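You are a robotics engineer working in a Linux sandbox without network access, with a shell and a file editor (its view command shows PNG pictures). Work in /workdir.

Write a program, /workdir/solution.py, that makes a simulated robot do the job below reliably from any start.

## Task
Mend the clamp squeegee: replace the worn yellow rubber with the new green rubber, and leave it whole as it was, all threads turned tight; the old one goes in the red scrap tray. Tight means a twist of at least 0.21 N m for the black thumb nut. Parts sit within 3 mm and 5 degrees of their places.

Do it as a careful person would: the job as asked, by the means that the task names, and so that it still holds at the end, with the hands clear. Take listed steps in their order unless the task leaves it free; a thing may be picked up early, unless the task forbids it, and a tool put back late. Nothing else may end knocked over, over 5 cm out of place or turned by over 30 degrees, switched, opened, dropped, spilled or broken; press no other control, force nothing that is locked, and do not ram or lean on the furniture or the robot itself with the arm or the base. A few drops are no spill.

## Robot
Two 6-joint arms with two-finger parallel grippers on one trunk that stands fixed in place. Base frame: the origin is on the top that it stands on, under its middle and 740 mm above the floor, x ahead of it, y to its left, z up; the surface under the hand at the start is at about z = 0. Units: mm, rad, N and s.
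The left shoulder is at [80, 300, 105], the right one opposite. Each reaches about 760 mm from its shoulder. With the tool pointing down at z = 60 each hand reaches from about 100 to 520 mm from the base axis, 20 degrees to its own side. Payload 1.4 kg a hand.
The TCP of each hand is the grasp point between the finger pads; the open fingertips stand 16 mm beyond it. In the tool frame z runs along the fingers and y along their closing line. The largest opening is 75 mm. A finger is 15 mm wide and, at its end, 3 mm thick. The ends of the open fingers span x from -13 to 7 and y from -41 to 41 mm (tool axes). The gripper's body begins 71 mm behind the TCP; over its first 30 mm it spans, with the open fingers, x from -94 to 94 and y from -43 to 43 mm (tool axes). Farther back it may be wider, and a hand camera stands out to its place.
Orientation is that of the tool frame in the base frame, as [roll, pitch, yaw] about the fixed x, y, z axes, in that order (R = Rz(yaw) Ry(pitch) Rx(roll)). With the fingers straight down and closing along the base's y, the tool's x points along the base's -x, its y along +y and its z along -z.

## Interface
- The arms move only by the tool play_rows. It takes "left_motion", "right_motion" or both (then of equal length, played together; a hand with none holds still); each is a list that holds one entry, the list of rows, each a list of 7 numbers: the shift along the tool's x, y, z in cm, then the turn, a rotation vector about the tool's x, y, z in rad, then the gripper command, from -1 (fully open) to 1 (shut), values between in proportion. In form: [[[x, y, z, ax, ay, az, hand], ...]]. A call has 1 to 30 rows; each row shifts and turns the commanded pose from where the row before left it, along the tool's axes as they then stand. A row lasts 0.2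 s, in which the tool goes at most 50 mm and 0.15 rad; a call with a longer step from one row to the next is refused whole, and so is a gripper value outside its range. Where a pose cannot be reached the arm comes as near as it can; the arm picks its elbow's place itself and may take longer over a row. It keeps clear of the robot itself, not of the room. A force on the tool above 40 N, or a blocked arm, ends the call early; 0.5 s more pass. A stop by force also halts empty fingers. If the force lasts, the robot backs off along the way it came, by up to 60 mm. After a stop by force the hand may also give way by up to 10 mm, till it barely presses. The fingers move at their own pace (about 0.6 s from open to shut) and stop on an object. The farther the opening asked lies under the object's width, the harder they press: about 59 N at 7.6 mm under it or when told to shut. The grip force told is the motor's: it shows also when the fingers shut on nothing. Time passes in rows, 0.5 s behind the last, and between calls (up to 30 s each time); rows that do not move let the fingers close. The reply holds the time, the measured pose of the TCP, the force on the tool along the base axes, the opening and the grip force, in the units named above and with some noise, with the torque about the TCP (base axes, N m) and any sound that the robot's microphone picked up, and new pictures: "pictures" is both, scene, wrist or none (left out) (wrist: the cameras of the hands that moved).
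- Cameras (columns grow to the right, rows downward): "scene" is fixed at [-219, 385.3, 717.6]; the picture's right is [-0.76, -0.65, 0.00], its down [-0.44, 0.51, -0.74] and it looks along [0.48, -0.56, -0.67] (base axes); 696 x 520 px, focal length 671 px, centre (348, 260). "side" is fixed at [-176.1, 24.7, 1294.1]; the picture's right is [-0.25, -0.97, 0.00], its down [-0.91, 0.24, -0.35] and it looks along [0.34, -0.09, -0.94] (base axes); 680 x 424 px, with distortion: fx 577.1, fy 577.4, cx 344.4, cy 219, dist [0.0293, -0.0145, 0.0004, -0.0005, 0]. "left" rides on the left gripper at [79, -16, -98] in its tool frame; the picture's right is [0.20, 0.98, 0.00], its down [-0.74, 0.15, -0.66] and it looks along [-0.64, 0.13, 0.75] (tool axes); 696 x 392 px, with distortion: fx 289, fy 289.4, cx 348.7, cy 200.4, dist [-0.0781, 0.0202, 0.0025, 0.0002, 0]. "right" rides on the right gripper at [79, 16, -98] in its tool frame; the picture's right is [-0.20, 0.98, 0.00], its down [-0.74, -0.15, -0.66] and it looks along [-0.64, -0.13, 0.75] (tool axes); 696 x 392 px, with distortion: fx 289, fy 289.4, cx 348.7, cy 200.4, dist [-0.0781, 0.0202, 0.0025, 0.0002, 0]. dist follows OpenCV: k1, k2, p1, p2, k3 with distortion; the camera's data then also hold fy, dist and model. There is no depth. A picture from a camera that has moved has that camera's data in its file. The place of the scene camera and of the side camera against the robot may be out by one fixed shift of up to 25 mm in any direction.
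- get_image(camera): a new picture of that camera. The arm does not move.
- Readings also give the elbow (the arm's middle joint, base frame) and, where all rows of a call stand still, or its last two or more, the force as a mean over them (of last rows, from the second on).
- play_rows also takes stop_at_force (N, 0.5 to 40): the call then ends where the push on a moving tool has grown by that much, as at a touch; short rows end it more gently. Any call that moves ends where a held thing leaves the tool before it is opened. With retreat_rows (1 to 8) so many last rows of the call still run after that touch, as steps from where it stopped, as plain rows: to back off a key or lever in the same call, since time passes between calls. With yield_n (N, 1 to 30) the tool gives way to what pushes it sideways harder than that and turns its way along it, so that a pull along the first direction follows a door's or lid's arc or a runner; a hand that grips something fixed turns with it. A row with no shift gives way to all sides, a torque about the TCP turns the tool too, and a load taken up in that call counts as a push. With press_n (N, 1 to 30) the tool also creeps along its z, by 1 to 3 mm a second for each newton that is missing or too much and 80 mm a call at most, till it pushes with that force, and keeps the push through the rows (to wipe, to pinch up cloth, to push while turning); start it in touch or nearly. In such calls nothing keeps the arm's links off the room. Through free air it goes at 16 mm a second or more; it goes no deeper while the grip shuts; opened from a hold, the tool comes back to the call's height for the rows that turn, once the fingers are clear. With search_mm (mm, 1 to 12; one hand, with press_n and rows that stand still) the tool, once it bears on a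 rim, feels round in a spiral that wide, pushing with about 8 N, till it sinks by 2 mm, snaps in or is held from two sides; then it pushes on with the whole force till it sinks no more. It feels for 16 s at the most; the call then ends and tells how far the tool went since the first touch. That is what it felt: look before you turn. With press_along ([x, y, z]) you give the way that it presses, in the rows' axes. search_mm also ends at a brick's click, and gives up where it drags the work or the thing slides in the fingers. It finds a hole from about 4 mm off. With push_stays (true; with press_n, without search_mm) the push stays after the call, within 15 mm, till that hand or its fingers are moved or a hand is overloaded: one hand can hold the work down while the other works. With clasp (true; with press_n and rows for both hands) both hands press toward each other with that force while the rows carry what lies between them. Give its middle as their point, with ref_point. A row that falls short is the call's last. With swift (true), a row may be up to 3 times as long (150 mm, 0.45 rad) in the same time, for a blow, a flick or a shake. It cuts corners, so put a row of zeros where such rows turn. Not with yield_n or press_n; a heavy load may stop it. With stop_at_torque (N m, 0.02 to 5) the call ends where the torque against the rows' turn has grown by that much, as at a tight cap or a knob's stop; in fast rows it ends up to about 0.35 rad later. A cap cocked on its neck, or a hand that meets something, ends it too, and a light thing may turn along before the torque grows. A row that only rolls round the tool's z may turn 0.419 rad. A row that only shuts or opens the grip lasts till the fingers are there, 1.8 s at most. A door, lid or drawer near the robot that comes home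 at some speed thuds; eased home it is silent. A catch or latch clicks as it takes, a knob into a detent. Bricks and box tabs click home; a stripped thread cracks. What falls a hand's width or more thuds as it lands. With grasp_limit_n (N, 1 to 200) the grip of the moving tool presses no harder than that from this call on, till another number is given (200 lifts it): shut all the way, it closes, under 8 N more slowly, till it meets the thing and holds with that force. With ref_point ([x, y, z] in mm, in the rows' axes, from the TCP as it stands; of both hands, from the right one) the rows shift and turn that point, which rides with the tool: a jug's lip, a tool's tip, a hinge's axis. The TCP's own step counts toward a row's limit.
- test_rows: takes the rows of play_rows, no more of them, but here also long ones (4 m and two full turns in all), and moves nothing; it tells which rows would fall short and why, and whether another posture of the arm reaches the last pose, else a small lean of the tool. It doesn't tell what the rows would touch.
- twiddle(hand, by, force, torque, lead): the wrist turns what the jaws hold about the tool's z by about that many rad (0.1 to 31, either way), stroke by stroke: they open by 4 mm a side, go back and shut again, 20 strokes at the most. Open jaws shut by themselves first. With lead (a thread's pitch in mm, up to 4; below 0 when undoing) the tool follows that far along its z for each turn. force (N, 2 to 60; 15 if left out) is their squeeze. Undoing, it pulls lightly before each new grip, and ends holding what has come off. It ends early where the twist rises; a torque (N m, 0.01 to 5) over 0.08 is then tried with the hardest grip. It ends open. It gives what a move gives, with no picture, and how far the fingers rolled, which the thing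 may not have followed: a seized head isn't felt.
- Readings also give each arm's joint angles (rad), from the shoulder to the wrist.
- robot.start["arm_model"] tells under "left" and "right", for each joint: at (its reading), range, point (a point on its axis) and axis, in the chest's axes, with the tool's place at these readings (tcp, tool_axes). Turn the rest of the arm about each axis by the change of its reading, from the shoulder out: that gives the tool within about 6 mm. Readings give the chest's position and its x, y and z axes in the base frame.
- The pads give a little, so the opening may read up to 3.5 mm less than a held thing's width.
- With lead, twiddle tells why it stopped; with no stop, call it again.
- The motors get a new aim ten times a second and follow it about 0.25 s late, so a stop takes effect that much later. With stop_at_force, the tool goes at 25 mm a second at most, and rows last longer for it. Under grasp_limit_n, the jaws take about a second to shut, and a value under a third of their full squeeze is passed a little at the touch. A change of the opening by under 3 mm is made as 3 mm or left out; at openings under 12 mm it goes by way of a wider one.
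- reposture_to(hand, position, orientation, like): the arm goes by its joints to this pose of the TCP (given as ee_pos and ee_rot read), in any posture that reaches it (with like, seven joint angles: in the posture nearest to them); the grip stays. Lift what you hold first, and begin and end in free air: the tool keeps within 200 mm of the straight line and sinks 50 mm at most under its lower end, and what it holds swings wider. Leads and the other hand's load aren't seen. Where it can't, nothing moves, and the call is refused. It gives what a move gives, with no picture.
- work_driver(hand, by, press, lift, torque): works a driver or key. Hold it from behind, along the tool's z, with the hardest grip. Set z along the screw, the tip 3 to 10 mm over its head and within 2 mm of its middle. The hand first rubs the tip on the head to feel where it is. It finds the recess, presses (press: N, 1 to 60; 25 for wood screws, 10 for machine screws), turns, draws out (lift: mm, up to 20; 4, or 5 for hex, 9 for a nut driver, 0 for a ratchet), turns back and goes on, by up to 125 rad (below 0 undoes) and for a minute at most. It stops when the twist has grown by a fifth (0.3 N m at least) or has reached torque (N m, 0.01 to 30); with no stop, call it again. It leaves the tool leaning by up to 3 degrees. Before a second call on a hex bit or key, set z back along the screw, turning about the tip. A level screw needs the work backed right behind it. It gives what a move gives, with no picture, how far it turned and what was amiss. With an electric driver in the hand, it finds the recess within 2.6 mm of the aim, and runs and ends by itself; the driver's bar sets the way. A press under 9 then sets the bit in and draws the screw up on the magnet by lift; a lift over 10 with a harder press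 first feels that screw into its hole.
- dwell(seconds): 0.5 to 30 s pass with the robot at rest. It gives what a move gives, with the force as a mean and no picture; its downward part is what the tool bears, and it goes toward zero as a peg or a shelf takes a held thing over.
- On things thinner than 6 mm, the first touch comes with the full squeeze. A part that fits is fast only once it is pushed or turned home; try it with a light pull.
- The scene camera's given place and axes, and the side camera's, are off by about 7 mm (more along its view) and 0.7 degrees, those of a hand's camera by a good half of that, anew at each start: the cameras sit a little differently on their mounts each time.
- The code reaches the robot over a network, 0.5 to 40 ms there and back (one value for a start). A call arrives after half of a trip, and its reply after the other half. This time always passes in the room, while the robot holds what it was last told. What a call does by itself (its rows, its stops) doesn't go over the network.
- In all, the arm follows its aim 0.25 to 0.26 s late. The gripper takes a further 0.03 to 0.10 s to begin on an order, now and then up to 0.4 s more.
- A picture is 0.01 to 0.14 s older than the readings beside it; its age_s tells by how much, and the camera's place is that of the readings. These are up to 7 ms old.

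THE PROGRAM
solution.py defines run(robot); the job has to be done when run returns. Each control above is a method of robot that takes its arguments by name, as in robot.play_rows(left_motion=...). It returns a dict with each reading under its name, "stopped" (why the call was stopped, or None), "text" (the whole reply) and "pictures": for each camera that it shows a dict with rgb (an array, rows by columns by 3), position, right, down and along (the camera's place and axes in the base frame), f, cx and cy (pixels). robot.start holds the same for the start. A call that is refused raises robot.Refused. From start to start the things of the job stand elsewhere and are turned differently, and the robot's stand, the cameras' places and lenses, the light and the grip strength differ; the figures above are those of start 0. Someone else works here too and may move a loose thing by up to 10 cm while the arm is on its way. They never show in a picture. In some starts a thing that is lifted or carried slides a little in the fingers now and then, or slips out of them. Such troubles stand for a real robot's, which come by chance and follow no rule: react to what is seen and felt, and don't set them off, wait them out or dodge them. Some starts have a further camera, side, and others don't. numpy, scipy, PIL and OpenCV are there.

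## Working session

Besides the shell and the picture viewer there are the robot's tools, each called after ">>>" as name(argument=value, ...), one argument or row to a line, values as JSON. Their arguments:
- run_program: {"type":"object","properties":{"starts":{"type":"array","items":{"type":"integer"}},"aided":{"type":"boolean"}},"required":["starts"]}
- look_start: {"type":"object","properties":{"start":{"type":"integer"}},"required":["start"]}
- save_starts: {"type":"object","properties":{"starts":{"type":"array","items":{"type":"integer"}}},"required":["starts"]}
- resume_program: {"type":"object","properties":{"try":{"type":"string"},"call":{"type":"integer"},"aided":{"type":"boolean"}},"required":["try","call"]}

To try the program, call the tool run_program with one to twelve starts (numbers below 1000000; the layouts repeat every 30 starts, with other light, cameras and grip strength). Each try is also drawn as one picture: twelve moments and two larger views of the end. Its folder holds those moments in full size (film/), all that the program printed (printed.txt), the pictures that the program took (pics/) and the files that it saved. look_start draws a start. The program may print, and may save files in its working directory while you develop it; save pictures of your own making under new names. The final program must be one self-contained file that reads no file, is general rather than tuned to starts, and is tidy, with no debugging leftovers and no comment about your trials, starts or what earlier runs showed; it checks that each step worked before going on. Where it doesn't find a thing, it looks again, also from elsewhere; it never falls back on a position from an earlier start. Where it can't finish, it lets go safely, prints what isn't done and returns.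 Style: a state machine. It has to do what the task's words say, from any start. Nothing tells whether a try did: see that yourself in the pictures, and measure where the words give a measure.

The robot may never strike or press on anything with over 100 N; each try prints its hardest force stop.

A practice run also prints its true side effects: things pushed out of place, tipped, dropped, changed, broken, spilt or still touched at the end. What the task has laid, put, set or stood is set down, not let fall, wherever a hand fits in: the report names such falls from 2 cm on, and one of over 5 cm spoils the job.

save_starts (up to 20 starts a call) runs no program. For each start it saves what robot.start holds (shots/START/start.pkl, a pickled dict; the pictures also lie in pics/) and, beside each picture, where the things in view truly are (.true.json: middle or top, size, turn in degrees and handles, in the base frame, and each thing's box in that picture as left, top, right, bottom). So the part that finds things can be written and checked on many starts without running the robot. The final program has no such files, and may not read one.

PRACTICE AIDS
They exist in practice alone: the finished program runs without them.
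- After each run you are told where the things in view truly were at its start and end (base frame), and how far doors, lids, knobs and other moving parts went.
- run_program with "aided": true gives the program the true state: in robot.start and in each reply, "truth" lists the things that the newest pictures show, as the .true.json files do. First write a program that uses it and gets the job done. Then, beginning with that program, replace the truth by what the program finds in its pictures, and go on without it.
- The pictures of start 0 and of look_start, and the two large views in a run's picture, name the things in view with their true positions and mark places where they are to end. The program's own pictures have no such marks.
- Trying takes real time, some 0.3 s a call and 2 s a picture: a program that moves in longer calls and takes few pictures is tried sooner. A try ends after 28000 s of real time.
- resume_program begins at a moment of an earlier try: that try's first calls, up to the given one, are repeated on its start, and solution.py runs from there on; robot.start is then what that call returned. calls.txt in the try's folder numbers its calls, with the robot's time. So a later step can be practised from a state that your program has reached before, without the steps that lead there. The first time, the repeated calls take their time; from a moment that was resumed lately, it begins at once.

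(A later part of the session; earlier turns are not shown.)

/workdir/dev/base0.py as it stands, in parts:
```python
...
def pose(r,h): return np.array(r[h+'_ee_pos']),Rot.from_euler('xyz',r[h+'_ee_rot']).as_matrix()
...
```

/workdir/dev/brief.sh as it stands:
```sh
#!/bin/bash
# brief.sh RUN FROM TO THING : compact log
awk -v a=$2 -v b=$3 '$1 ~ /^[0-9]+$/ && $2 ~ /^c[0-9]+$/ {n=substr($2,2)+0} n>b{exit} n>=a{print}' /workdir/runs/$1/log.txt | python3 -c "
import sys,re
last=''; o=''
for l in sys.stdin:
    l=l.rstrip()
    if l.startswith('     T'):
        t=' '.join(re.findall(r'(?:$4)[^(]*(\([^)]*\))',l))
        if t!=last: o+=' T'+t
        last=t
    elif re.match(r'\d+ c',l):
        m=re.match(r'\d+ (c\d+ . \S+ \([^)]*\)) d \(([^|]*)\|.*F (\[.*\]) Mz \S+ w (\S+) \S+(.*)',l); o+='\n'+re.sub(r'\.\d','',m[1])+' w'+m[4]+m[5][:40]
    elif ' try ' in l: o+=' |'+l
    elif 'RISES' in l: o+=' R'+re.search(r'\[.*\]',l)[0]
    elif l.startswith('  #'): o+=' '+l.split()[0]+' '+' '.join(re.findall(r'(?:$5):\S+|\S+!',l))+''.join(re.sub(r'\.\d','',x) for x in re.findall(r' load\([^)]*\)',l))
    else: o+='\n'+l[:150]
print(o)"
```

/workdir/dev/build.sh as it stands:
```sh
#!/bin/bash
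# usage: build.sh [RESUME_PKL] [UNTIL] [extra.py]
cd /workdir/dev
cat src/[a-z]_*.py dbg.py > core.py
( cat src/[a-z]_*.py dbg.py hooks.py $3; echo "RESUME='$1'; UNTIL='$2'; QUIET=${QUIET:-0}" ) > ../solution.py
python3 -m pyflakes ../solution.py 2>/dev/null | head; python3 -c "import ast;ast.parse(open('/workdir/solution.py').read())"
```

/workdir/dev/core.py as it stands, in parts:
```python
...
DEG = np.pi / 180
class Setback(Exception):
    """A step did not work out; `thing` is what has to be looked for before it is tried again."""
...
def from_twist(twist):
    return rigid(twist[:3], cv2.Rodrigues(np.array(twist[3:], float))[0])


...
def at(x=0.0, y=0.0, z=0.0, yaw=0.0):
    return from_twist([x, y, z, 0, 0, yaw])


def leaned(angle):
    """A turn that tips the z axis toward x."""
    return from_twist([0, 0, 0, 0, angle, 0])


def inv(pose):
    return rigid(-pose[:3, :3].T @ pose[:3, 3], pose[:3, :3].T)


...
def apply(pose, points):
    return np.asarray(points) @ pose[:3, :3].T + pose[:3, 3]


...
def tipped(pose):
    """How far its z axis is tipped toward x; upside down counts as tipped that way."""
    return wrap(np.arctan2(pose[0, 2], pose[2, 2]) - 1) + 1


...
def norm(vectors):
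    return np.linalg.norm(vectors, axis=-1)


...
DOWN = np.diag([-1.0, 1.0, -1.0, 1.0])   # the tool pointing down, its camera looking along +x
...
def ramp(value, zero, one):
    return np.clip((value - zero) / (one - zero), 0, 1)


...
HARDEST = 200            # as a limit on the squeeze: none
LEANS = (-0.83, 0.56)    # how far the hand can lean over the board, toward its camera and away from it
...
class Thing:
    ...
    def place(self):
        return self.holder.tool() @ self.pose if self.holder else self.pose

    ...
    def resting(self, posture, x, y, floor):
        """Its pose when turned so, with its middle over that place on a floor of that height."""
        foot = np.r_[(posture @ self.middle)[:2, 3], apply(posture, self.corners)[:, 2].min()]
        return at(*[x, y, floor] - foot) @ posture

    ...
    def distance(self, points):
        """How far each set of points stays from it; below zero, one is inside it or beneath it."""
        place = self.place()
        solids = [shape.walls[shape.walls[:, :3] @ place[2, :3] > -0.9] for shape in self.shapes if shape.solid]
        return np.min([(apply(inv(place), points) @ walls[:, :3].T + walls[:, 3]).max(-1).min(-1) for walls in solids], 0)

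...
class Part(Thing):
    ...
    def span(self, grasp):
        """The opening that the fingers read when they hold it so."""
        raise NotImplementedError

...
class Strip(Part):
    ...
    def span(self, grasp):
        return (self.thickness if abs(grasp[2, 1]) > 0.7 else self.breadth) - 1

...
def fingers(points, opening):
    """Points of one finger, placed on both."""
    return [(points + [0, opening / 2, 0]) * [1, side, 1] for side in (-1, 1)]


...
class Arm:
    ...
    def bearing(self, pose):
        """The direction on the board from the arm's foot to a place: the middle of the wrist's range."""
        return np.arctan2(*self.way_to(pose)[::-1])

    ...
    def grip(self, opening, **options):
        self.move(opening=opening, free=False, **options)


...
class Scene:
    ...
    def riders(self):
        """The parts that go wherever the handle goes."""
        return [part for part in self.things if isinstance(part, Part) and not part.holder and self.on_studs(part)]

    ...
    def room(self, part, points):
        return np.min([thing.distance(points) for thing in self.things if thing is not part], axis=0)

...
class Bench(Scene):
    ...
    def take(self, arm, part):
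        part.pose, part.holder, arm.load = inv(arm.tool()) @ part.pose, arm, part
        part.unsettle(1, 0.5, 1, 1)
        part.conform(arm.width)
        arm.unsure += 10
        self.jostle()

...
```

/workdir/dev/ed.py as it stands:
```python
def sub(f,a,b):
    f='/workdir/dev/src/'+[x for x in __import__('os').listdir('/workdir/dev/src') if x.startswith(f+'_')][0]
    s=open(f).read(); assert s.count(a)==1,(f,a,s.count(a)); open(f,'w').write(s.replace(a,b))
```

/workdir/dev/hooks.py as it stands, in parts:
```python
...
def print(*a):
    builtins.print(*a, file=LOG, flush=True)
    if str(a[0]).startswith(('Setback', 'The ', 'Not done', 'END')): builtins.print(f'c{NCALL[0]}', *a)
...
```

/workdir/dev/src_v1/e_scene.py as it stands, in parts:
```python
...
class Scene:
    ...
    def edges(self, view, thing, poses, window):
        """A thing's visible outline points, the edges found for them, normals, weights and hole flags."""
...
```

```bash
cd /workdir/dev && ./brief.sh 036_start137 549 582 'blac|red' 'n0|T' | grep -v TEXT | cut -c1-220; echo; ./brief.sh 036_start139 608 658 'blac|red' 'n0|T' | grep -v TEXT | cut -c1-220;  echo; ./brief.sh 036_start150 605 660 'blac|red' 'n0|n1|T|H' | grep -v TEXT | cut -c1-220
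```

```text
c549 r pick/shove (33 -102 80 | 0 0 89) w0.0
Setback (start the right nut): the right nut had to be pushed out of the groove
===== RECOVER call 549
c550 r empty_hand/open_and_rise (33 -102 81 | -0 0 89) w40.0
c551 r empty_hand/open_and_rise (33 -102 81 | -0 0 89) w40.0
===== START_RIGHT_NUT call 551
c553 r find/travel (-20 -128 124 | 0 0 11) w75.1 #146 T:0.93 n0:0.00! T(-70 16 17 y18 t0) (11 -201 23 y174 t90) (-22 -270 20 y90 t0) |  try lead n0:0.88 [0.88] m3.02 (3.9 -200.6 22.6 | -0.0 89.8 -6.7)
c556 r find/travel (-20 -200 125 | -0 -0 35) w75.1 #147 T:0.89 n0:0.21! |  try lead n0:0.84 [0.88 0.79] m3.12 (3.2 -200.1 23.7 | 0.0 89.6 -7.2) |  #148 try n0:0.84 [0.88 0.79] m3.12 (3.2 -200.1 23.7 | 0.0 89.6 -7.2)
c573 r pick/travel (26 -203 79 | 0 22 -7) w42.9 #149 T:0.88 n0:0.76
c574 r pick/align (26 -203 50 | 0 28 -7) w42.9 #150 T:1.00 n0:0.76
c575 r pick/align (15 -201 33 | -0 32 -7) w42.9 #151 T:0.70 n0:0.67
c576 r fetch/pick (15 -201 33 | 0 31 -6) w30.2 #152 T:0.14! old:0.07! n0:0.52 load(3 -199 23 | -0 89 -7) T(-70 16 17 y18 t0) (11 -200 23 y174 t90) (-26 -265 20 y84 t0) |  #153 try n0:0.63 [0.63] m1.26 (3.3 -198.6 27.7 | 
c580 r carry/lift (20 -200 50 | 0 27 -6) w30.2 #154 T:0.07! old:0.05! n0:0.75 load(9 -196 43 | 1 82 -6) T(-70 16 17 y18 t0) (17 -198 39 y181 t85) (-20 -263 32 y83 t5)
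c581 r carry/lift (21 -199 57 | 0 25 -6) w30.2 #155 T:0.00! old:0.05! n0:0.74 load(10 -196 51 | 1 79 -6) T(-70 16 17 y18 t0) (18 -197 47 y184 t83) (-19 -262 40 y83 t7)
c582 r carry2/carry (-78 -59 67 | 1 -43 70) w29.7 #156 B:0.07! H:0.10! new:0.06! bar:0.00! n0:0.33 load(-81 -58 50 | 2 12 70) T(-70 16 17 y18 t0) (-80 -55 59 y-63 t22) (-25 -104 48 y160 t13) |  #157 try n0:0.91 [0.91] m3


c608 r pick/shove (30 -104 81 | -0 0 90) w0.0
Setback (start the right nut): the right nut had to be pushed out of the groove
===== RECOVER call 608
c609 r empty_hand/open_and_rise (30 -103 82 | -0 -0 90) w40.0
c610 r empty_hand/open_and_rise (31 -103 82 | -0 -0 90) w40.0
===== START_RIGHT_NUT call 610
c612 r find/travel (-21 -128 125 | -0 0 13) w74.9 #164 T:0.96 n0:0.00! T(-74 7 23 y272 t90) (14 -201 23 y-3 t90) (-18 -270 20 y90 t0) |  try lead n0:0.98 [0.98] m3.50 (22.0 -202.4 22.7 | 0.0 90.0 177.5)
c615 r find/travel (-22 -204 125 | -0 0 37) w74.9 #165 T:0.93 n0:0.00! |  try lead n0:1.00 [0.99 1.  ] m4.09 (21.5 -201.9 23.3 | -0.0 90.0 177.6) |  #166 try n0:1.00 [0.99 1.  ] m4.09 (21.5 -201.9 23.3 | -0.0 90.0 177.6)
c632 r pick/travel (-1 -199 79 | 0 -20 -2) w42.9 #167 T:0.95 n0:0.97
c633 r pick/align (-3 -200 50 | 0 -20 -2) w42.9 #168 T:1.00 n0:0.95
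c634 r pick/align (4 -201 30 | -0 -20 -2) w42.9 #169 T:1.00 n0:0.98
c635 r fetch/pick (5 -200 30 | -0 -20 -3) w29.9 #170 T:0.40 n0:0.93 load(22 -200 22 | -0 90 176) T(-74 7 23 y272 t90) (14 -200 23 y-4 t90) (-21 -266 21 y87 t1)
c657 r carry/lift (3 -198 57 | 0 -19 -3) w29.9 #171 T:0.00! old:0.00! n0:1.00 load(19 -198 48 | -1 89 176) T(-74 7 23 y272 t90) (12 -197 48 y2 t89) (-24 -264 47 y87 t1)


c605 r park/carry2 (37 12 79 | -0 0 36) w3.0 STOP stopped in row 1 (right hand): the
The DROP n0 (37.3 12.0 79.9 | -0.9 0.2 36.4) ['blac(-71 24 17 y97 t0)', 'blac(37 38 31 y125 t63)']
Setback (start the right nut): the held thing left the tool
===== RECOVER call 605
c606 r empty_hand/open_and_rise (37 11 80 | -0 0 36) w40.0
c607 r empty_hand/open_and_rise (36 11 79 | -0 0 36) w40.0
===== START_RIGHT_NUT call 607
c609 r find/travel (-17 -272 125 | 0 -0 -19) w75.1 #156 H:0.02! T:0.00! old:0.00! T(-71 24 17 y97 t0) (37 38 31 y125 t63) (7 -93 51 y116 t12) |  try lead T:0.00 [0.] m0.00 (-18.7 -272.4 9.0 | 0.0 -0.0 -90.0)
c610 r find/travel (-69 -189 129 | 0 0 -0) w75.1 #157 H:0.26 T:0.00! old:0.00! n0:0.00! n1:1.00 |  try lead T:0.69 [0.7  0.68] m1.46 (7.1 -79.2 9.0 | -0.0 -0.0 -61.8)
c613 r find/travel (-19 -78 123 | -0 0 64) w75.1 #158 H:0.28! T:0.00 n0:0.00! n1:1.00 |  try lead T:0.53 [0.7  0.33 0.55] m0.85 (-38.7 -102.8 9.1 | -0.0 -0.0 -62.3)
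c614 r find/travel (-21 -78 124 | 0 0 -15) w75.1 #159 H:0.63 T:0.00! old:0.00! n0:0.19! |  try lead T:0.30 [0.33 0.56 0.  ] m0.25 (-38.5 -102.9 9.1 | -0.0 -0.0 -62.3)
c615 r find/travel (-120 -60 140 | 0 -0 91) w75.1 #160 H:0.06! bar:0.00! n0:0.00! n1:1.00 |  try lead T:0.32 [0.26 0.   0.68] m0.17 (-34.9 -109.7 9.1 | -0.0 0.0 -62.9)
c616 r find/travel (-42 1 124 | -0 -0 28) w75.1 #161 H:0.52 T:0.00! n0:0.00! n1:1.00 |  try lead T:0.29 [0.18 0.   0.7 ] m0.28 (12.8 -115.5 9.3 | -0.0 -0.0 -70.7)
c617 r find/travel (-111 59 135 | 0 0 57) w75.1 #162 H:0.17! n0:0.00! n1:1.00 |  try lead T:0.35 [0.  0.7] m0.32 (14.7 -115.0 9.3 | -0.0 -0.0 -70.3)
c618 r withdraw/travel (97 -180 119 | 0 1 3) w75.1
c619 l find/travel (-73 207 123 | 0 0 -62) w75.1 #163 H:0.57 n0:0.33 |  try lead T:0.70 [0.7] m0.98 (21.4 -112.8 9.1 | 0.0 0.0 -70.3)
c620 l find/travel (-61 239 124 | -0 0 -11) w75.1 #164 H:0.34 n0:0.21! n1:1.00 |  try lead T:0.21 [0.   0.42] m0.03 (6.8 -91.0 9.1 | 0.0 0.0 -62.8)
c621 l find/travel (-41 309 120 | -0 -0 -68) w75.1 #165 H:0.65 |  try lead T:0.42 [0.42] m0.08 (10.8 -88.7 9.1 | 0.0 0.0 -62.6)
c623 l withdraw/travel (73 414 117 | -0 -2 1) w75.1
c624 r find/travel (-20 -281 124 | -0 0 -21) w75.1 #166 H:0.04 T:0.00! old:0.00! |  try lead old:0.70 [0.7] m2.29 (26.9 -101.8 39.7 | 1.4 -0.3 -62.4)
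c627 r find/travel (-17 -102 124 | -0 0 58) w75.1 #167 H:0.28! T:0.00! bar:0.00! n0:0.00! n1:1.00 |  try lead old:0.84 [0.7  0.98] m3.70 (12.3 -109.8 42.5 | 5.9 14.1 -63.0) |  #168 try old:0.84 [0.7  0.98] m3.70 (12.3 -1
c629 r find/travel (-21 1 126 | 0 -0 38) w75.1 #169 H:0.90 T:0.00 n0:0.17! n1:1.00 |  try lead bar:0.88 [0.88] m4.00 (79.9 123.5 54.8 | -3.0 61.0 -3.5)
c632 r find/travel (-20 124 125 | -0 -1 84) w75.1 #170 H:0.84
c634 r find/travel (-20 20 124 | -0 0 36) w75.1 #171 H:0.81 n0:0.00! n1:0.86 |  try lead n0:0.63 [0.63] m0.82 (29.0 37.0 38.3 | -33.4 142.4 145.7)
c637 r find/travel (-20 36 125 | 0 -0 80) w75.1 #172 H:0.53 n0:0.04! n1:1.00 |  try lead n0:0.85 [0.88 0.82] m1.76 (27.2 45.3 19.8 | 3.5 29.1 -57.6) |  #173 try n0:0.85 [0.88 0.82] m1.76 (27.2 45.3 19.8 | 3.5 29.1 -57.6)
c656 r shove/travel (32 -3 79 | -0 -0 89) w0.0 #174 H:0.21! n0:0.01 n1:1.00
Setback (start the right nut): the handle is not where it was
===== RECOVER call 656
c657 r empty_hand/open_and_rise (31 -0 79 | -0 -0 90) w40.0
c658 r empty_hand/open_and_rise (31 -1 79 | -0 -0 90) w40.0
===== START_RIGHT_NUT call 658
c660 r find/travel (-17 -0 126 | -0 -0 38) w75.1 #175 H:0.94 T:0.00 old:0.14! n0:0.85 n1:1.00 T(-71 24 17 y97 t0) (37 38 31 y125 t63) (7 -96 51 y112 t12)
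```

```bash
cd /workdir/runs && python - <<'E'
import glob,re,collections
C=collections.defaultdict(list)
for f in glob.glob('0[23]*/log.txt'):
    if int(f[:3])<27: continue
    st=''
    for l in open(f):
        if l.startswith('====='):
            if l.split()[1]!='RECOVER': st=l.split()[1]
        m=re.match(r'\d+ (c\d+) . \S+/pick \(.* w (\S+) (\S+)',l)
        if m:
            k='nut' if 'NUT' in st else 'bar' if 'BAR' in st else 'rub'
            C[k].append((float(m[2]),f[:-8],m[1]))
for k,v in C.items():
    print(k,sorted(collections.Counter(round(w*2)/2 for w,_,_ in v).items()))
    if k!='rub': print([x for x in v if x[0]>28.3])
E
```

```text
bar [(11.5, 4), (27.5, 191), (28.0, 1), (29.0, 2), (29.5, 1)]
[(29.3, '030_start121', 'c247'), (29.2, '028_start100', 'c255'), (29.2, '036_start150', 'c532')]
nut [(0.0, 2), (25.5, 1), (26.0, 57), (26.5, 141), (27.0, 36), (28.0, 2), (29.0, 1), (29.5, 1), (30.0, 2)]
[(30.2, '036_start137', 'c576'), (29.6, '036_start138', 'c516'), (29.9, '036_start139', 'c635'), (29.2, '036_start150', 'c585')]
rub [(8.5, 1), (10.5, 1), (48.0, 41), (48.5, 187), (49.0, 2)]
```

```bash
cd /workdir/dev && ./brief.sh 030_start121 245 252 'clam|red|sque' 'bar|T|H' | grep -v TEXT | cut -c1-220; ./brief.sh 028_start100 253 260 'clam|red|sque' 'bar|T|H' | grep -v TEXT | cut -c1-220;  ./brief.sh 036_start150 468 590 'clam|red|sque' 'bar|T|H' | grep -v TEXT | cut -c1-220
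```

```text
c245 r pick/align (-34 -17 67 | -28 0 89) w33.8 #103 H:0.96 bar:0.82 T(-18 -11 40 y0 t45) (37 -1 28 y0 t0) (-21 -270 20 y90 t0)
c246 r pick/align (-24 -15 50 | -28 -0 89) w33.8 #104 H:0.90 bar:0.89
c247 r fetch/pick (-23 -16 50 | -28 0 89) w29.3 #105 H:0.91 bar:0.64 load(-15 -11 34 | -0 -29 -0) |  #106 try bar:0.95 [0.95] m6.22 (-14.0 -11.1 35.3 | -0.0 -41.0 -0.2)
c248 r carry/lift (-25 -18 76 | -27 0 89) w29.3 #107 H:0.99 bar:0.95 load(-17 -12 61 | -0 -41 -0) T(-21 -11 66 y0 t44) (37 -1 28 y0 t0) (-21 -270 20 y90 t0)
c249 r park/carry (-23 -167 70 | 13 -0 -0) w29.3 #108 H:0.71 T:0.70 bar:0.79 load(-15 -163 53 | 1 -0 -90) T(-16 -163 60 y270 t2) (-21 -270 20 y90 t0) (37 -1 28 y0 t0)
c250 r park/set_down (-24 -167 35 | 14 -0 0) w29.3
c251 r park/set_down (-24 -168 28 | 14 -0 0) w29.3 #109 H:0.59 T:0.70 bar:0.97 load(-19 -165 11 | 0 -0 -89) T(-20 -163 17 y270 t2) (-21 -270 20 y90 t0) (37 -1 28 y0 t0)
c252 r set_down/release (-23 -161 31 | 16 -0 -0) w44.8

c253 r pick/align (-51 -22 33 | -28 0 90) w33.8 #110 H:0.91 bar:0.85 n0:0.08! T(-46 -18 23 y0 t45) (37 -0 28 y0 t0) (-22 -270 20 y90 t0)
c254 r pick/align (-51 -23 32 | -28 0 89) w33.8 #111 H:0.90 bar:0.89
c255 r fetch/pick (-51 -23 32 | -28 0 89) w29.2 #112 H:0.89 bar:0.63 load(-44 -18 18 | -0 -31 -0) |  #113 try bar:0.96 [0.96] m5.59 (-42.5 -18.4 18.8 | 0.1 -40.7 0.2)
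c256 r carry/lift (-54 -25 53 | -27 0 90) w29.2 #114 H:0.89 bar:0.92 n0:0.00! load(-45 -20 39 | -0 -41 0) T(-49 -20 43 y0 t44) (37 -0 28 y0 t0) (-22 -270 20 y90 t0)
c257 r park/carry (-22 -168 70 | 14 0 0) w29.0 #115 H:0.86 T:0.70 bar:0.94 load(-14 -165 55 | 0 0 -90) T(-15 -164 62 y-91 t2) (-22 -270 20 y90 t0) (37 -0 28 y0 t0) |  try lead n0:0.53 [0.53] m0.69 (116.0 184.1 16.3 | -0.
c258 r park/set_down (-26 -164 35 | 13 0 0) w29.0
c259 r park/set_down (-25 -165 28 | 13 0 0) w29.0 #116 H:0.79 T:0.70 bar:0.97 n0:0.00! load(-21 -163 12 | -0 0 -90) T(-22 -163 18 y-91 t2) (-22 -270 20 y90 t0) (37 -0 28 y0 t0)
c260 r set_down/release (-26 -160 30 | 15 0 -0) w44.9

c468 r pick/shove (34 5 79 | -0 0 90) w0.0
Setback (put the clamp bar back): the clamp bar had to be pushed out of the groove
===== RECOVER call 468
c469 r empty_hand/open_and_rise (34 5 79 | -0 0 89) w40.0
c470 r empty_hand/open_and_rise (33 6 79 | -0 -0 89) w40.0
===== FIT_BAR call 470
c472 r withdraw/travel (97 -179 119 | 0 1 4) w40.0
c473 l find/travel (-21 129 125 | 0 -2 -43) w75.1 #122 H:0.85 T:0.70 bar:0.20 T(19 113 28 y-3 t149) (36 -1 28 y0 t0) (-20 -271 20 y90 t0) |  try lead bar:0.96 [0.96] m4.43 (16.0 113.0 25.7 | -4.0 32.0 -3.8)
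c476 l find/travel (-20 114 123 | -1 -1 -4) w75.1 #123 H:0.81 bar:0.08 |  try lead bar:0.91 [0.95 0.86] m4.62 (17.9 113.5 23.4 | -4.0 31.4 -3.6) |  #124 try bar:0.91 [0.95 0.86] m4.62 (17.9 113.5 23.4 | -4.0 31.4 -3.6)
c499 l withdraw/travel (75 414 113 | -0 -1 1) w75.1
c500 r pick/travel (27 81 81 | 10 -0 87) w42.9 #125 H:0.72 bar:0.97
c501 r pick/align (27 78 61 | 11 2 86) w42.9 #126 H:0.72 bar:0.96
c502 r pick/align (26 79 58 | 11 2 86) w42.9
Setback (put the clamp bar back): the clamp bar is hemmed in
===== RECOVER call 502
c503 r empty_hand/open_and_rise (24 79 71 | 10 1 86) w42.9
c504 r empty_hand/open_and_rise (24 79 78 | 10 0 86) w42.9
===== FIT_BAR call 504
c506 r find/travel (-19 113 126 | 0 -1 49) w75.1 #127 H:0.79 bar:0.98
c529 r pick/travel (28 93 82 | 9 -1 86) w33.7 #128 H:0.75 bar:0.94
c530 r pick/align (28 95 61 | 10 0 86) w33.7 #129 H:0.81 bar:0.93
c531 r pick/align (23 92 40 | 13 3 86) w33.7 #130 H:0.89 bar:0.90
c532 r fetch/pick (23 92 40 | 13 3 86) w29.2 #131 H:0.90 bar:0.59 load(19 114 19 | -1 17 -2) T(20 113 28 y-2 t150) (36 -1 28 y0 t0) (-20 -271 20 y90 t0) |  #132 try bar:0.95 [0.95] m4.85 (18.4 112.5 23.0 | -4.2 28.9 -3.5
c534 r carry/lift (21 91 77 | 9 -0 86) w29.2 #133 H:0.76 bar:0.90 load(18 111 61 | -0 25 -3) T(20 112 67 y-3 t154) (36 -1 28 y0 t0) (-20 -271 20 y90 t0)
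c535 r carry2/carry (-41 -145 71 | -14 -1 -0) w29.2 #134 H:0.72 T:0.70 bar:0.89 load(-21 -146 54 | 0 2 -89) T(-22 -146 61 y270 t178) (-20 -271 20 y90 t0) (36 -1 28 y0 t0)
c536 r park/set_down (-41 -144 34 | -16 -0 -0) w29.2
c537 r park/set_down (-39 -144 28 | -16 -0 -0) w29.2 #135 T:0.70 bar:0.97 load(-19 -148 11 | 0 0 -90) T(-20 -149 18 y270 t179) (-20 -271 20 y90 t0) (36 -1 28 y0 t0)
c538 r set_down/release (-39 -151 31 | -17 -0 -0) w45.1
c539 r set_down/release (-38 -138 60 | -16 -0 -0) w45.1
c540 r release/travel (-40 -138 80 | 0 -0 -0) w45.1 #136 H:0.83 T:0.70 bar:0.99 T(-20 -150 15 y270 t180) (-20 -271 20 y90 t0) (36 -1 28 y0 t0)
c553 r pick/travel (-24 -150 78 | 0 -0 0) w42.2 #137 H:0.82 T:0.70 bar:0.99
c554 r pick/align (-24 -150 48 | 0 -0 0) w42.2 #138 H:0.77 T:0.70 bar:0.94
c555 r pick/align (-24 -149 27 | 0 0 0) w42.2 #139 H:0.77 T:0.70 bar:0.95
c556 r pick_to_fit/pick (-24 -150 26 | -0 0 -0) w27.4 #140 H:0.81 T:0.70 bar:0.88 load(-20 -149 9 | -0 -0 -90)
c557 r carry/lift (-24 -149 33 | 0 0 0) w27.4 #141 H:0.79 T:0.70 bar:0.92 load(-19 -149 16 | -0 -0 -89) T(-19 -150 21 y270 t180) (-20 -271 20 y90 t0) (36 -1 28 y0 t0)
c558 r carry2/carry (-45 -39 50 | 0 -0 89) w27.4 #142 H:0.67 bar:0.96 load(-45 -35 31 | 0 0 -0) T(-46 -37 38 y0 t180) (36 -1 28 y0 t0) (-20 -271 20 y90 t0) #143 H:0.66 bar:0.95 load(-45 -35 31 | 0 1 -0)
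c559 r carry2/carry (-1 -5 72 | -0 0 89) w27.4 #144 H:0.97 bar:0.94 load(-2 -0 55 | -0 -0 -0) T(-3 -0 61 y0 t179) (36 -1 28 y0 t0) (-20 -271 20 y90 t0)
c560 r thread_strip/align (-1 -5 67 | 0 0 90) w27.4 #145 H:0.97 bar:0.91 load(-1 -2 50 | -0 0 -0) T(-2 -2 55 y0 t180) (36 -1 28 y0 t0) (-20 -271 20 y90 t0)
c561 r thread_strip/align (-0 -5 67 | 0 -0 89) w27.4 #146 H:0.98 bar:0.88 load(-0 -1 50 | -0 0 -0) T(-1 -1 55 y0 t180) (36 -1 28 y0 t0) (-20 -271 20 y90 t0)
c562 r fit_strip/thread_strip (-0 -4 56 | 0 -0 90) w27.4 #147 H:0.95 bar:0.90 load(-0 -1 39 | -0 0 0) T(-1 -1 45 y0 t180) (36 -1 28 y0 t0) (-20 -271 20 y90 t0)
c563 r fit_strip (-0 -5 43 | -0 -0 90) w27.4 #148 H:0.87 bar:0.92 load(-0 -0 26 | -0 -0 0) T(-1 -0 32 y0 t180) (36 -1 28 y0 t0) (-20 -271 20 y90 t0)
c564 r fit_strip/release (-0 -5 44 | -0 -0 90) w43.7
c565 r release/travel (0 -5 84 | -0 -0 90) w43.7 #149 H:0.98 bar:0.88
===== START_RIGHT_NUT call 565
c582 r pick/travel (37 -200 81 | 0 -19 4) w43.7 #150 H:0.77 T:0.98 bar:0.00 T(-1 -0 32 y0 t180) (-20 -271 20 y90 t0) (36 -1 28 y0 t0)
c583 r pick/align (38 -199 50 | 0 -20 5) w43.7 #151 H:0.68 T:0.97 bar:0.00
c584 r pick/align (46 -200 30 | 0 -20 5) w43.7 #152 H:0.60 T:0.94 bar:0.00
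c585 r fetch/pick (46 -199 30 | 0 -20 4) w29.2 #153 H:0.62 T:0.17 load(62 -197 23 | 0 89 -175) T(-1 -0 32 y0 t180) (-17 -271 21 y94 t1) (36 -1 28 y0 t0)
```

```bash
cd /workdir/dev && ./brief.sh 036_start151 71 228 'blac' 'n0' | grep -v "TEXT\|open_and_rise\|=====" | cut -c1-260 | head -50
```

```text
c71 r park/carry2 (34 -52 67 | -0 -0 24) w1.9
The DROP n0 (34.2 -52.5 67.6 | -0.8 -0.0 24.0) ['blac(-0 59 46 y0 t0)', 'blac(29 -46 31 y-9 t90)']
Setback (take off the right nut): the held thing left the tool
c75 r find/travel (-20 -52 126 | 0 0 22) w74.9 #12 n0:0.00! T(-0 59 46 y0 t0) (29 -46 31 y-9 t90) |  try lead n0:0.72 [0.72] m1.46 (31.3 -51.1 39.9 | -0.0 89.9 163.6)
c78 r find/travel (-19 -49 125 | 0 -0 63) w74.9 #13 n0:0.17! |  try lead n0:0.73 [0.72 0.74] m1.47 (20.8 -45.0 30.7 | -0.0 90.0 -0.5)
c79 r find/travel (-18 -50 125 | 0 -0 -16) w74.9 #14 n0:0.00! |  try lead n0:0.74 [0.79 0.66 0.76] m1.37 (13.5 -43.0 19.1 | 6.0 21.7 -5.9) |  #15 try n0:0.74 [0.79 0.66 0.76] m1.37 (13.5 -43.0 19.1 | 6.0 21.7 -5.9)
c88 r pick/travel (23 -48 81 | -0 16 -21) w42.9 #16 n0:0.35
Setback (take off the right nut): the right nut is not where it was
c91 r find/travel (-20 -43 125 | -0 -0 27) w74.9 #17 n0:0.74
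c100 r pick/travel (13 -44 79 | -0 -0 -22) w42.9 #18 n0:0.62 |  #19 try n0:0.75 [0.75] m0.96 (14.1 -42.6 18.9 | 5.9 21.7 -4.8)
c101 r pick/align (14 -41 65 | -0 0 -21) w42.9 #20 n0:0.71
c102 r pick/align (15 -41 61 | 0 -0 -21) w42.9
Setback (take off the right nut): the right nut is hemmed in
c106 r find/travel (-19 -41 125 | 0 -0 26) w74.9 #21 n0:0.71
c115 r pick/travel (30 -49 79 | 3 26 -21) w42.9 #22 n0:0.38
c116 r pick/align (29 -48 61 | 1 29 -20) w42.9 #23 n0:0.25
c117 r pick/align (24 -45 53 | 0 30 -20) w42.9
Setback (take off the right nut): the right nut is hemmed in
c120 r find/travel (-19 -41 125 | 0 -0 26) w74.9 #24 n0:0.79
c129 r pick/travel (15 -43 79 | -0 -0 -19) w33.6 #25 n0:0.71
c130 r pick/align (14 -42 61 | -0 0 -19) w33.6 #26 n0:0.66
c131 r pick/align (14 -43 60 | 0 -0 -19) w33.9
Setback (take off the right nut): the right nut is hemmed in
c136 r find/travel (-19 -41 126 | -0 -0 26) w74.9 #27 n0:0.74
c145 r pick/travel (25 -46 79 | 0 17 -19) w42.9 #28 n0:0.38
c146 r pick/align (22 -45 64 | -0 17 -19) w42.9 #29 n0:0.38
c147 r pick/align (19 -44 54 | 0 16 -19) w42.9
Setback (take off the right nut): the right nut is hemmed in
c150 r find/travel (-19 -41 126 | 0 -0 26) w74.9 #30 n0:0.83
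c159 r pick/travel (12 -42 80 | -0 17 160) w42.9 #31 n0:0.10
c160 r pick/align (11 -42 64 | 0 17 160) w42.9 #32 n0:0.07
c161 r pick/align (22 -44 54 | 0 19 159) w42.9
Setback (take off the right nut): the right nut is hemmed in
c164 r find/travel (-19 -43 124 | 0 0 26) w74.9 #33 n0:0.86
c173 r pick/travel (4 -39 81 | 0 -19 -19) w33.6 #34 n0:0.62
c174 r pick/align (4 -40 61 | -0 -19 -19) w33.6 #35 n0:0.17
c175 r pick/align (8 -39 53 | 0 -19 -18) w33.6
Setback (take off the right nut): the right nut is hemmed in
c180 r find/travel (-19 -44 124 | 0 0 26) w74.6 #36 n0:0.81
c189 r pick/travel (30 -50 81 | 3 26 -21) w33.3 #37 n0:0.33
c190 r pick/align (30 -49 61 | 1 29 -20) w33.3 #38 n0:0.29!
Setback (take off the right nut): the right nut is not where it was
c194 r find/travel (-19 -43 126 | -0 -0 26) w74.9 #39 n0:0.84
c203 r pick/travel (14 -44 79 | -0 0 -20) w42.9 #40 n0:0.65
c204 r pick/align (14 -43 66 | -0 -0 -19) w42.9 #41 n0:0.62
c205 r pick/align (16 -42 53 | 0 -0 -19) w42.9
Setback (take off the right nut): the right nut is hemmed in
c208 r find/travel (-20 -43 125 | 0 -0 26) w74.9 #42 n0:0.67 |  try lead n0:0.85 [0.85] m2.06 (14.1 -43.2 18.9 | 8.2 22.7 -6.5)
c211 r find/travel (-20 -44 125 | -0 0 66) w74.9 #43 n0:0.47 |  try lead n0:0.72 [0.72 0.71] m1.42 (20.6 -46.0 30.7 | 0.0 90.1 2.3)
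```

```bash
cd /workdir/dev && cat > e1.py <<'E'
from ed import sub
# held by faces: shared by strips and nuts
sub('c', '''    def is_held_by_faces(self):
        return abs(self.pose[1, 2]) > 0.7

    def slides(self):
        """Held by''', '''    def slides(self):
        """Held by''')
sub('c', '''        """The opening that the fingers read when they hold it so."""
        raise NotImplementedError
''', '''        """The opening that the fingers read when they hold it so: across its faces or across its edges."""
        return (self.thickness if abs(grasp[2, 1]) > 0.7 else self.breadth) - 1

    def is_held_by_faces(self):
        return abs(self.pose[1, 2]) > 0.7
''')
sub('c', '''    def span(self, grasp):
        return (self.thickness if abs(grasp[2, 1]) > 0.7 else self.breadth) - 1

    def grasps(self):
        """Grips across its edges''', '''    def grasps(self):
        """Grips across its edges''')
sub('c', '''    def span(self, grasp):
        return 26.8

''', '')
sub('c', '''    stud = 0.0   # where along the handle its origin belongs
    squeeze = HARDEST
''', '''    stud = 0.0   # where along the handle its origin belongs
    squeeze = HARDEST
    thickness: float
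    breadth: float
''')
sub('c', '''    holes, middle, grasp = [(0, 0, 0)], at(z=10.2), at(-3.5, 0, 19.5) @ DOWN
''', '''    thickness, breadth = 16.4, 27.8
    holes, middle, grasp = [(0, 0, 0)], at(z=10.2), at(-3.5, 0, 19.5) @ DOWN
''')
sub('c', '''        """Grips across the rim. One that leans the way the nut is tipped leaves more room to right it."""
        middle, axis, choices = (self.pose @ self.middle)[:3, 3], self.pose[:3, 2], []
        for yaw in np.arctan2(axis[1], axis[0]) + np.arange(0, 360, 180 if norm(axis[:2]) > 0.25 else 15) * DEG:
            for lean in (-0.35, 0, 0.3, LEANS[1]):
                lean_to_right = lean - tipped(at(yaw=-yaw) @ self.pose)
                left_over = abs(np.clip(lean_to_right, *LEANS) - lean_to_right)
                hold = at(*middle, yaw) @ leaned(lean) @ inv(self.middle) @ self.grasp
                choices += [(20 * left_over + 9 * abs(lean) + rise / 2, inv(self.pose) @ at(z=rise) @ hold)
                            for rise in (0, 2, 4, 6)]
        return choices
''', '''        """Grips across the rim, or across the faces in case it has rolled up to something.

        A grip that leans the way the nut is tipped leaves more room to right it.
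        """
        middle, axis, turns = (self.pose @ self.middle)[:3, 3], self.pose[:3, 2], []
        for yaw in np.arctan2(axis[1], axis[0]) + np.arange(0, 360, 180 if norm(axis[:2]) > 0.25 else 15) * DEG:
            for lean in (-0.35, 0, 0.3, LEANS[1]):
                lean_to_right = lean - tipped(at(yaw=-yaw) @ self.pose)
                left_over = abs(np.clip(lean_to_right, *LEANS) - lean_to_right)
                turns.append((20 * left_over + 9 * abs(lean), at(yaw=yaw) @ leaned(lean)))
            if abs(axis[2]) < 0.25:
                turns.append((14, at(*-2 * axis, yaw + np.pi / 2)))
        return [(cost + rise / 2, inv(self.pose) @ at(*middle + [0, 0, rise]) @ turn @ inv(self.middle) @ self.grasp)
                for (cost, turn), rise in product(turns, (0, 2, 4, 6))]
''')
sub('c', '''        lean = np.clip(-tipped(DOWN @ self.pose), *LEANS)
        yaws = self.holder.bearing(place) + np.linspace(-1.9, 1.9, 21)
        yaws = yaws[np.argsort(0.1 * abs(yaws - yaws.mean()) + abs(lean * np.cos(yaws)))]
        return [self.resting(at(yaw=yaw) @ leaned(lean) @ DOWN @ self.pose, *place[:3, 3]) for yaw in yaws]
''', '''        roll, lean = 0, np.clip(-tipped(DOWN @ self.pose), *LEANS)
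        if self.is_held_by_faces():
            roll, lean = np.copysign(0.5, self.pose[1, 2]), 0
        posture = from_twist([0, 0, 0, roll, lean, 0]) @ DOWN @ self.pose
        yaws = self.holder.bearing(place) + np.linspace(-1.9, 1.9, 21)
        yaws = yaws[np.argsort(0.1 * abs(yaws - yaws.mean()) + abs(lean * np.cos(yaws)))]
        return [self.resting(at(yaw=yaw) @ posture, *place[:3, 3]) for yaw in yaws]
''')
sub('f', '''    def grasp_for(self, arm, part, goal):
        """The best way for the arm to hold the part where it lies, and if possible at its goal as well."""
        costs, grasps = map(np.array, zip(*part.grasps()))
''', '''    def pinch_more(self, part, grasps):
        """Which of these grasps would have something else between the fingertips as well."""
        ends = np.array([apply(part.pose @ grasp, fingers(np.array([0, 7, 13]), part.span(grasp))) for grasp in grasps])
        return self.room(part, np.linspace(ends[:, 0], ends[:, 1], 41, axis=1)) < -1

    def grasp_for(self, arm, part, goal):
        """The best way for the arm to hold the part where it lies, and if possible at its goal as well."""
        costs, grasps = map(np.array, zip(*part.grasps()))
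        costs += 12 * self.pinch_more(part, grasps)
''')
sub('f', '''        arm.grip(0, look=True, grasp_limit_n=part.squeeze)
        self.take(arm, part)
''', '''        arm.grip(0, look=True, grasp_limit_n=part.squeeze)
        if part in self.nuts and arm.width > part.span(grasp) + 1.8:
            raise Setback('is not alone in the fingers', part)
        self.take(arm, part)
''')
sub('e', '''        if isinstance(thing, Part):   # it cannot be sunk into the handle or the board, however well it fits there
            body = apply(self.place, np.vstack(np.linspace(thing.corners, thing.corners * [1, -1, 1], 5)))
            self.match *= ramp(scene.handle.distance(body), -9, -3.5)
''', '''        if isinstance(thing, Part):   # it cannot be sunk into the squeegee or the board, however well it fits there
            body = apply(self.place, np.vstack(np.linspace(thing.corners, thing.corners * [1, -1, 1], 5)))
            strips = [part for part in scene.riders() if isinstance(thing, Nut) and isinstance(part, Strip)]
            self.match *= ramp(min(other.distance(body) for other in (scene.handle, *strips)), -9, -3.5)
''')
E
python e1.py; ./build.sh /workdir/runs/036_start137/cp_551_START_RIGHT_NUT.pkl START_LEFT_NUT; ls ../runs/036_start13[789]/cp_[456]* ../runs/036_start150/cp_5* | tr '\n' ' '
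```

```text
../runs/036_start137/cp_421_RECOVER.pkl ../runs/036_start137/cp_423_FIT_BAR.pkl ../runs/036_start137/cp_484_START_RIGHT_NUT.pkl ../runs/036_start137/cp_518_RECOVER.pkl ../runs/036_start137/cp_520_START_RIGHT_NUT.pkl ../runs/036_start137/cp_549_RECOVER.pkl ../runs/036_start137/cp_551_START_RIGHT_NUT.pkl ../runs/036_start137/cp_585_RECOVER.pkl ../runs/036_start137/cp_607_START_RIGHT_NUT.pkl ../runs/036_start137/cp_668_RECOVER.pkl ../runs/036_start137/cp_669_START_RIGHT_NUT.pkl ../runs/036_start138/cp_443_START_RIGHT_NUT.pkl ../runs/036_start138/cp_459_RECOVER.pkl ../runs/036_start138/cp_461_START_RIGHT_NUT.pkl ../runs/036_start138/cp_489_RECOVER.pkl ../runs/036_start138/cp_491_START_RIGHT_NUT.pkl ../runs/036_start138/cp_543_RECOVER.pkl ../runs/036_start138/cp_566_START_RIGHT_NUT.pkl ../runs/036_start138/cp_622_RECOVER.pkl ../runs/036_start138/cp_623_START_RIGHT_NUT.pkl ../runs/036_start138/cp_677_RECOVER.pkl ../runs/036_start138/cp_678_START_RIGHT_NUT.pkl ../runs/036_start139/cp_406_RECOVER.pkl ../runs/036_start139/cp_408_FIT_BAR.pkl ../runs/036_start139/cp_432_RECOVER.pkl ../runs/036_start139/cp_434_FIT_BAR.pkl ../runs/036_start139/cp_495_START_RIGHT_NUT.pkl ../runs/036_start139/cp_532_RECOVER.pkl ../runs/036_start139/cp_534_START_RIGHT_NUT.pkl ../runs/036_start139/cp_558_RECOVER.pkl ../runs/036_start139/cp_560_START_RIGHT_NUT.pkl ../runs/036_start139/cp_581_RECOVER.pkl ../runs/036_start139/cp_583_START_RIGHT_NUT.pkl ../runs/036_start139/cp_608_RECOVER.pkl ../runs/036_start139/cp_610_START_RIGHT_NUT.pkl ../runs/036_start139/cp_662_RECOVER.pkl ../runs/036_start150/cp_502_RECOVER.pkl ../runs/036_start150/cp_504_FIT_BAR.pkl ../runs/036_start150/cp_565_START_RIGHT_NUT.pkl 
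```

>>> resume_program(
  try="036_start137",
  call=551,
  aided=true,
)

```text
start 137: the program ran to its end; ended at 1042 s after 58 calls; force stops 0; side effects: none; picture: runs/037_start137/film.png
truly, at the start (base frame, mm): new green rubber middle [292.0, 199.0, 22.0], turned -2.0 degrees; clamp bar middle [298.0, -127.0, 32.0], turned -92.0 degrees; black thumb nut middle [301.0, -67.0, 46.0], turned -92.0 degrees; black thumb nut middle [296.0, -187.0, 46.0], turned -92.0 degrees; worn yellow rubber middle [288.0, -126.0, 21.0], turned -92.0 degrees; red scrap tray top [267.0, -396.0, 13.0], turned -2.0 degrees; red scrap tray middle [267.0, -396.0, 20.0], turned -2.0 degrees; squeegee handle middle [336.0, -128.0, 28.0], turned -92.0 degrees; squeegee leaflet middle [545.0, -116.0, 133.0], turned -94.0 degrees; squeegee board middle [278.0, -126.0, 9.0], turned -92.0 degrees
truly, at the end (base frame, mm): new green rubber middle [287.0, -128.0, 22.0], turned -93.0 degrees; clamp bar middle [297.0, -129.0, 32.0], turned -93.0 degrees; black thumb nut middle [229.0, -109.0, 17.0], turned -74.0 degrees; black thumb nut middle [295.0, -188.0, 51.0], turned 3.0 degrees; worn yellow rubber middle [267.0, -396.0, 18.0], turned 177.0 degrees; red scrap tray top [267.0, -396.0, 13.0], turned -2.0 degrees; squeegee board middle [278.0, -126.0, 9.0], turned -92.0 degrees; squeegee handle middle [335.0, -129.0, 28.0], turned -92.0 degrees; red scrap tray middle [267.0, -396.0, 20.0], turned -2.0 degrees; squeegee leaflet middle [545.0, -116.0, 133.0], turned -94.0 degrees
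c576 Setback (start the right nut): the right nut is not where it was
```

```bash
cd /workdir/dev && ./brief.sh 037_start137 551 610 'blac' 'n0' | grep -v "TEXT\|=====" | cut -c1-260 | head -40
```

```text
c553 r find/travel (-20 -128 124 | 0 -0 11) w75.1 #0 n0:0.00! T(-70 16 17 y18 t0) (11 -201 23 y174 t90) |  try lead n0:0.88 [0.88] m3.05 (3.9 -200.6 22.6 | -0.0 89.9 -6.6)
c556 r find/travel (-19 -201 126 | -0 -0 35) w75.1 #1 n0:0.17! |  try lead n0:0.89 [0.88 0.89] m3.59 (3.4 -200.3 23.4 | -0.0 89.5 -6.9) |  #2 try n0:0.89 [0.88 0.89] m3.59 (3.4 -200.3 23.4 | -0.0 89.5 -6.9)
c573 r pick/travel (10 -204 78 | 0 0 83) w31.3 #3 n0:0.79
c574 r pick/align (11 -204 54 | 0 0 83) w31.3 #4 n0:0.79
c575 r pick/align (11 -204 32 | -0 -0 84) w31.3 #5 n0:0.83
c576 r fetch/pick (11 -204 32 | -0 -0 83) w15.7 #6 n0:0.29 load(4 -200 23 | -0 89 -5)
Setback (start the right nut): the right nut is not where it was
c578 r carry/lift (12 -204 61 | -0 -0 83) w15.7 #7 n0:0.26 load(4 -200 52 | -0 89 -6) T(-70 16 17 y18 t0) (12 -201 52 y174 t90)
c579 r park/carry (-76 -43 76 | -28 0 40) w15.7 #8 n0:0.40 load(-73 -39 63 | -0 60 -49) T(-70 16 17 y18 t0) (-70 -44 67 y178 t61) |  #9 try n0:0.85 [0.85] m2.17 (-75.0 -39.6 63.6 | -10.2 57.3 -60.3)
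c580 r park/set_down (-74 -43 37 | -27 -9 44) w15.7
c581 r park/set_down (-75 -44 30 | -27 -8 45) w15.7 #10 n0:0.75 load(-74 -39 19 | -1 60 -49) T(-70 16 17 y18 t0) (-70 -44 23 y193 t63)
c582 r set_down/release (-73 -46 31 | -28 -8 45) w31.6
c583 r set_down/release (-87 -36 58 | -27 -9 45) w31.6
c584 r release/travel (-90 -36 79 | 0 0 44) w31.6 #11 n0:1.00 T(-70 16 17 y18 t0) (-79 -35 17 y208 t0)
c593 r pick/travel (-80 -38 78 | 0 0 48) w42.7 #12 n0:1.00
c594 r pick/align (-81 -40 50 | -0 0 47) w42.7 #13 n0:1.00
c595 r pick/align (-80 -38 28 | 0 -0 48) w42.7 #14 n0:1.00
c596 r pick_to_fit/pick (-80 -38 28 | -0 -0 48) w26.5 #15 n0:1.00 load(-78 -36 8 | -0 0 -49) T(-70 16 17 y18 t0) (-78 -36 17 y208 t0)
c597 r carry/lift (-79 -38 36 | -0 -0 48) w26.5 #16 n0:1.00 load(-77 -35 17 | -0 -0 -49) T(-70 16 17 y18 t0) (-78 -35 26 y208 t0)
c598 r start_nut/carry (-4 -63 73 | 0 -0 27) w26.5 #17 n0:1.00 load(-2 -60 55 | 0 0 -69) T(-70 16 17 y18 t0) (-3 -60 64 y188 t1)
c599 r start_nut (1 -61 71 | 0 -1 122) w26.5
c600 r start_nut/align (2 -63 68 | -0 -0 122) w26.5 #18 n0:1.00 load(0 -62 49 | -0 0 25) T(-70 16 17 y18 t0) (0 -61 58 y-77 t0)
c601 r start_nut/align (0 -64 68 | 0 -1 122) w26.5 #19 n0:1.00 load(-2 -61 49 | -0 0 25) T(-70 16 17 y18 t0) (-2 -61 58 y-77 t1)
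c602 r start_nut/align (1 -63 69 | 0 -1 122) w26.5 #20 n0:1.00 load(0 -61 50 | -0 -0 25) T(-70 16 17 y18 t0) (0 -61 58 y-77 t1)
c603 r start_nut/align (1 -63 68 | 0 -1 122) w26.5 #21 n0:1.00 load(-0 -60 50 | -0 -0 25) T(-70 16 17 y18 t0) (-1 -60 58 y-77 t1)
c604 r start_nut (1 -63 62 | 0 -1 122) w26.5
c605 r start_nut/turn_nut (-2 -59 62 | 0 -1 -66) w26.2 #22 n0:1.00 load(-0 -61 43 | -0 0 -163) T(-70 16 17 y18 t0) (-1 -60 51 y95 t0)
c606 r start_nut/comes_off (-2 -59 63 | -0 -2 -66) w26.2
c607 r start_nut/comes_off (-1 -59 62 | -0 -2 -66) w26.2
c608 r start_nut/release (-0 -59 60 | 0 -1 -67) w42.4
c609 r release/travel (-1 -57 80 | -0 -0 -66) w42.4 #23 n0:1.00 T(-70 16 17 y18 t0) (-1 -61 51 y95 t0)
```

```bash
cd /workdir/dev && cat > e1.py <<'E'
from ed import sub
sub('c', '''    def slides(self):
        """Held by its faces, it is seen too nearly edge-on to tell a slide."""
        return [self.pose] if self.is_held_by_faces() else super().slides()

''', '')
sub('c', '''        """The poses to which it may have slid between the fingers."""
''', '''        """The poses to which it may have slid between the fingers."""
        if self.is_held_by_faces():   # it is seen too nearly edge-on to tell
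            return [self.pose]
''')
E
python e1.py; ./build.sh "" "" x5.py
```

```text
(no output)
```

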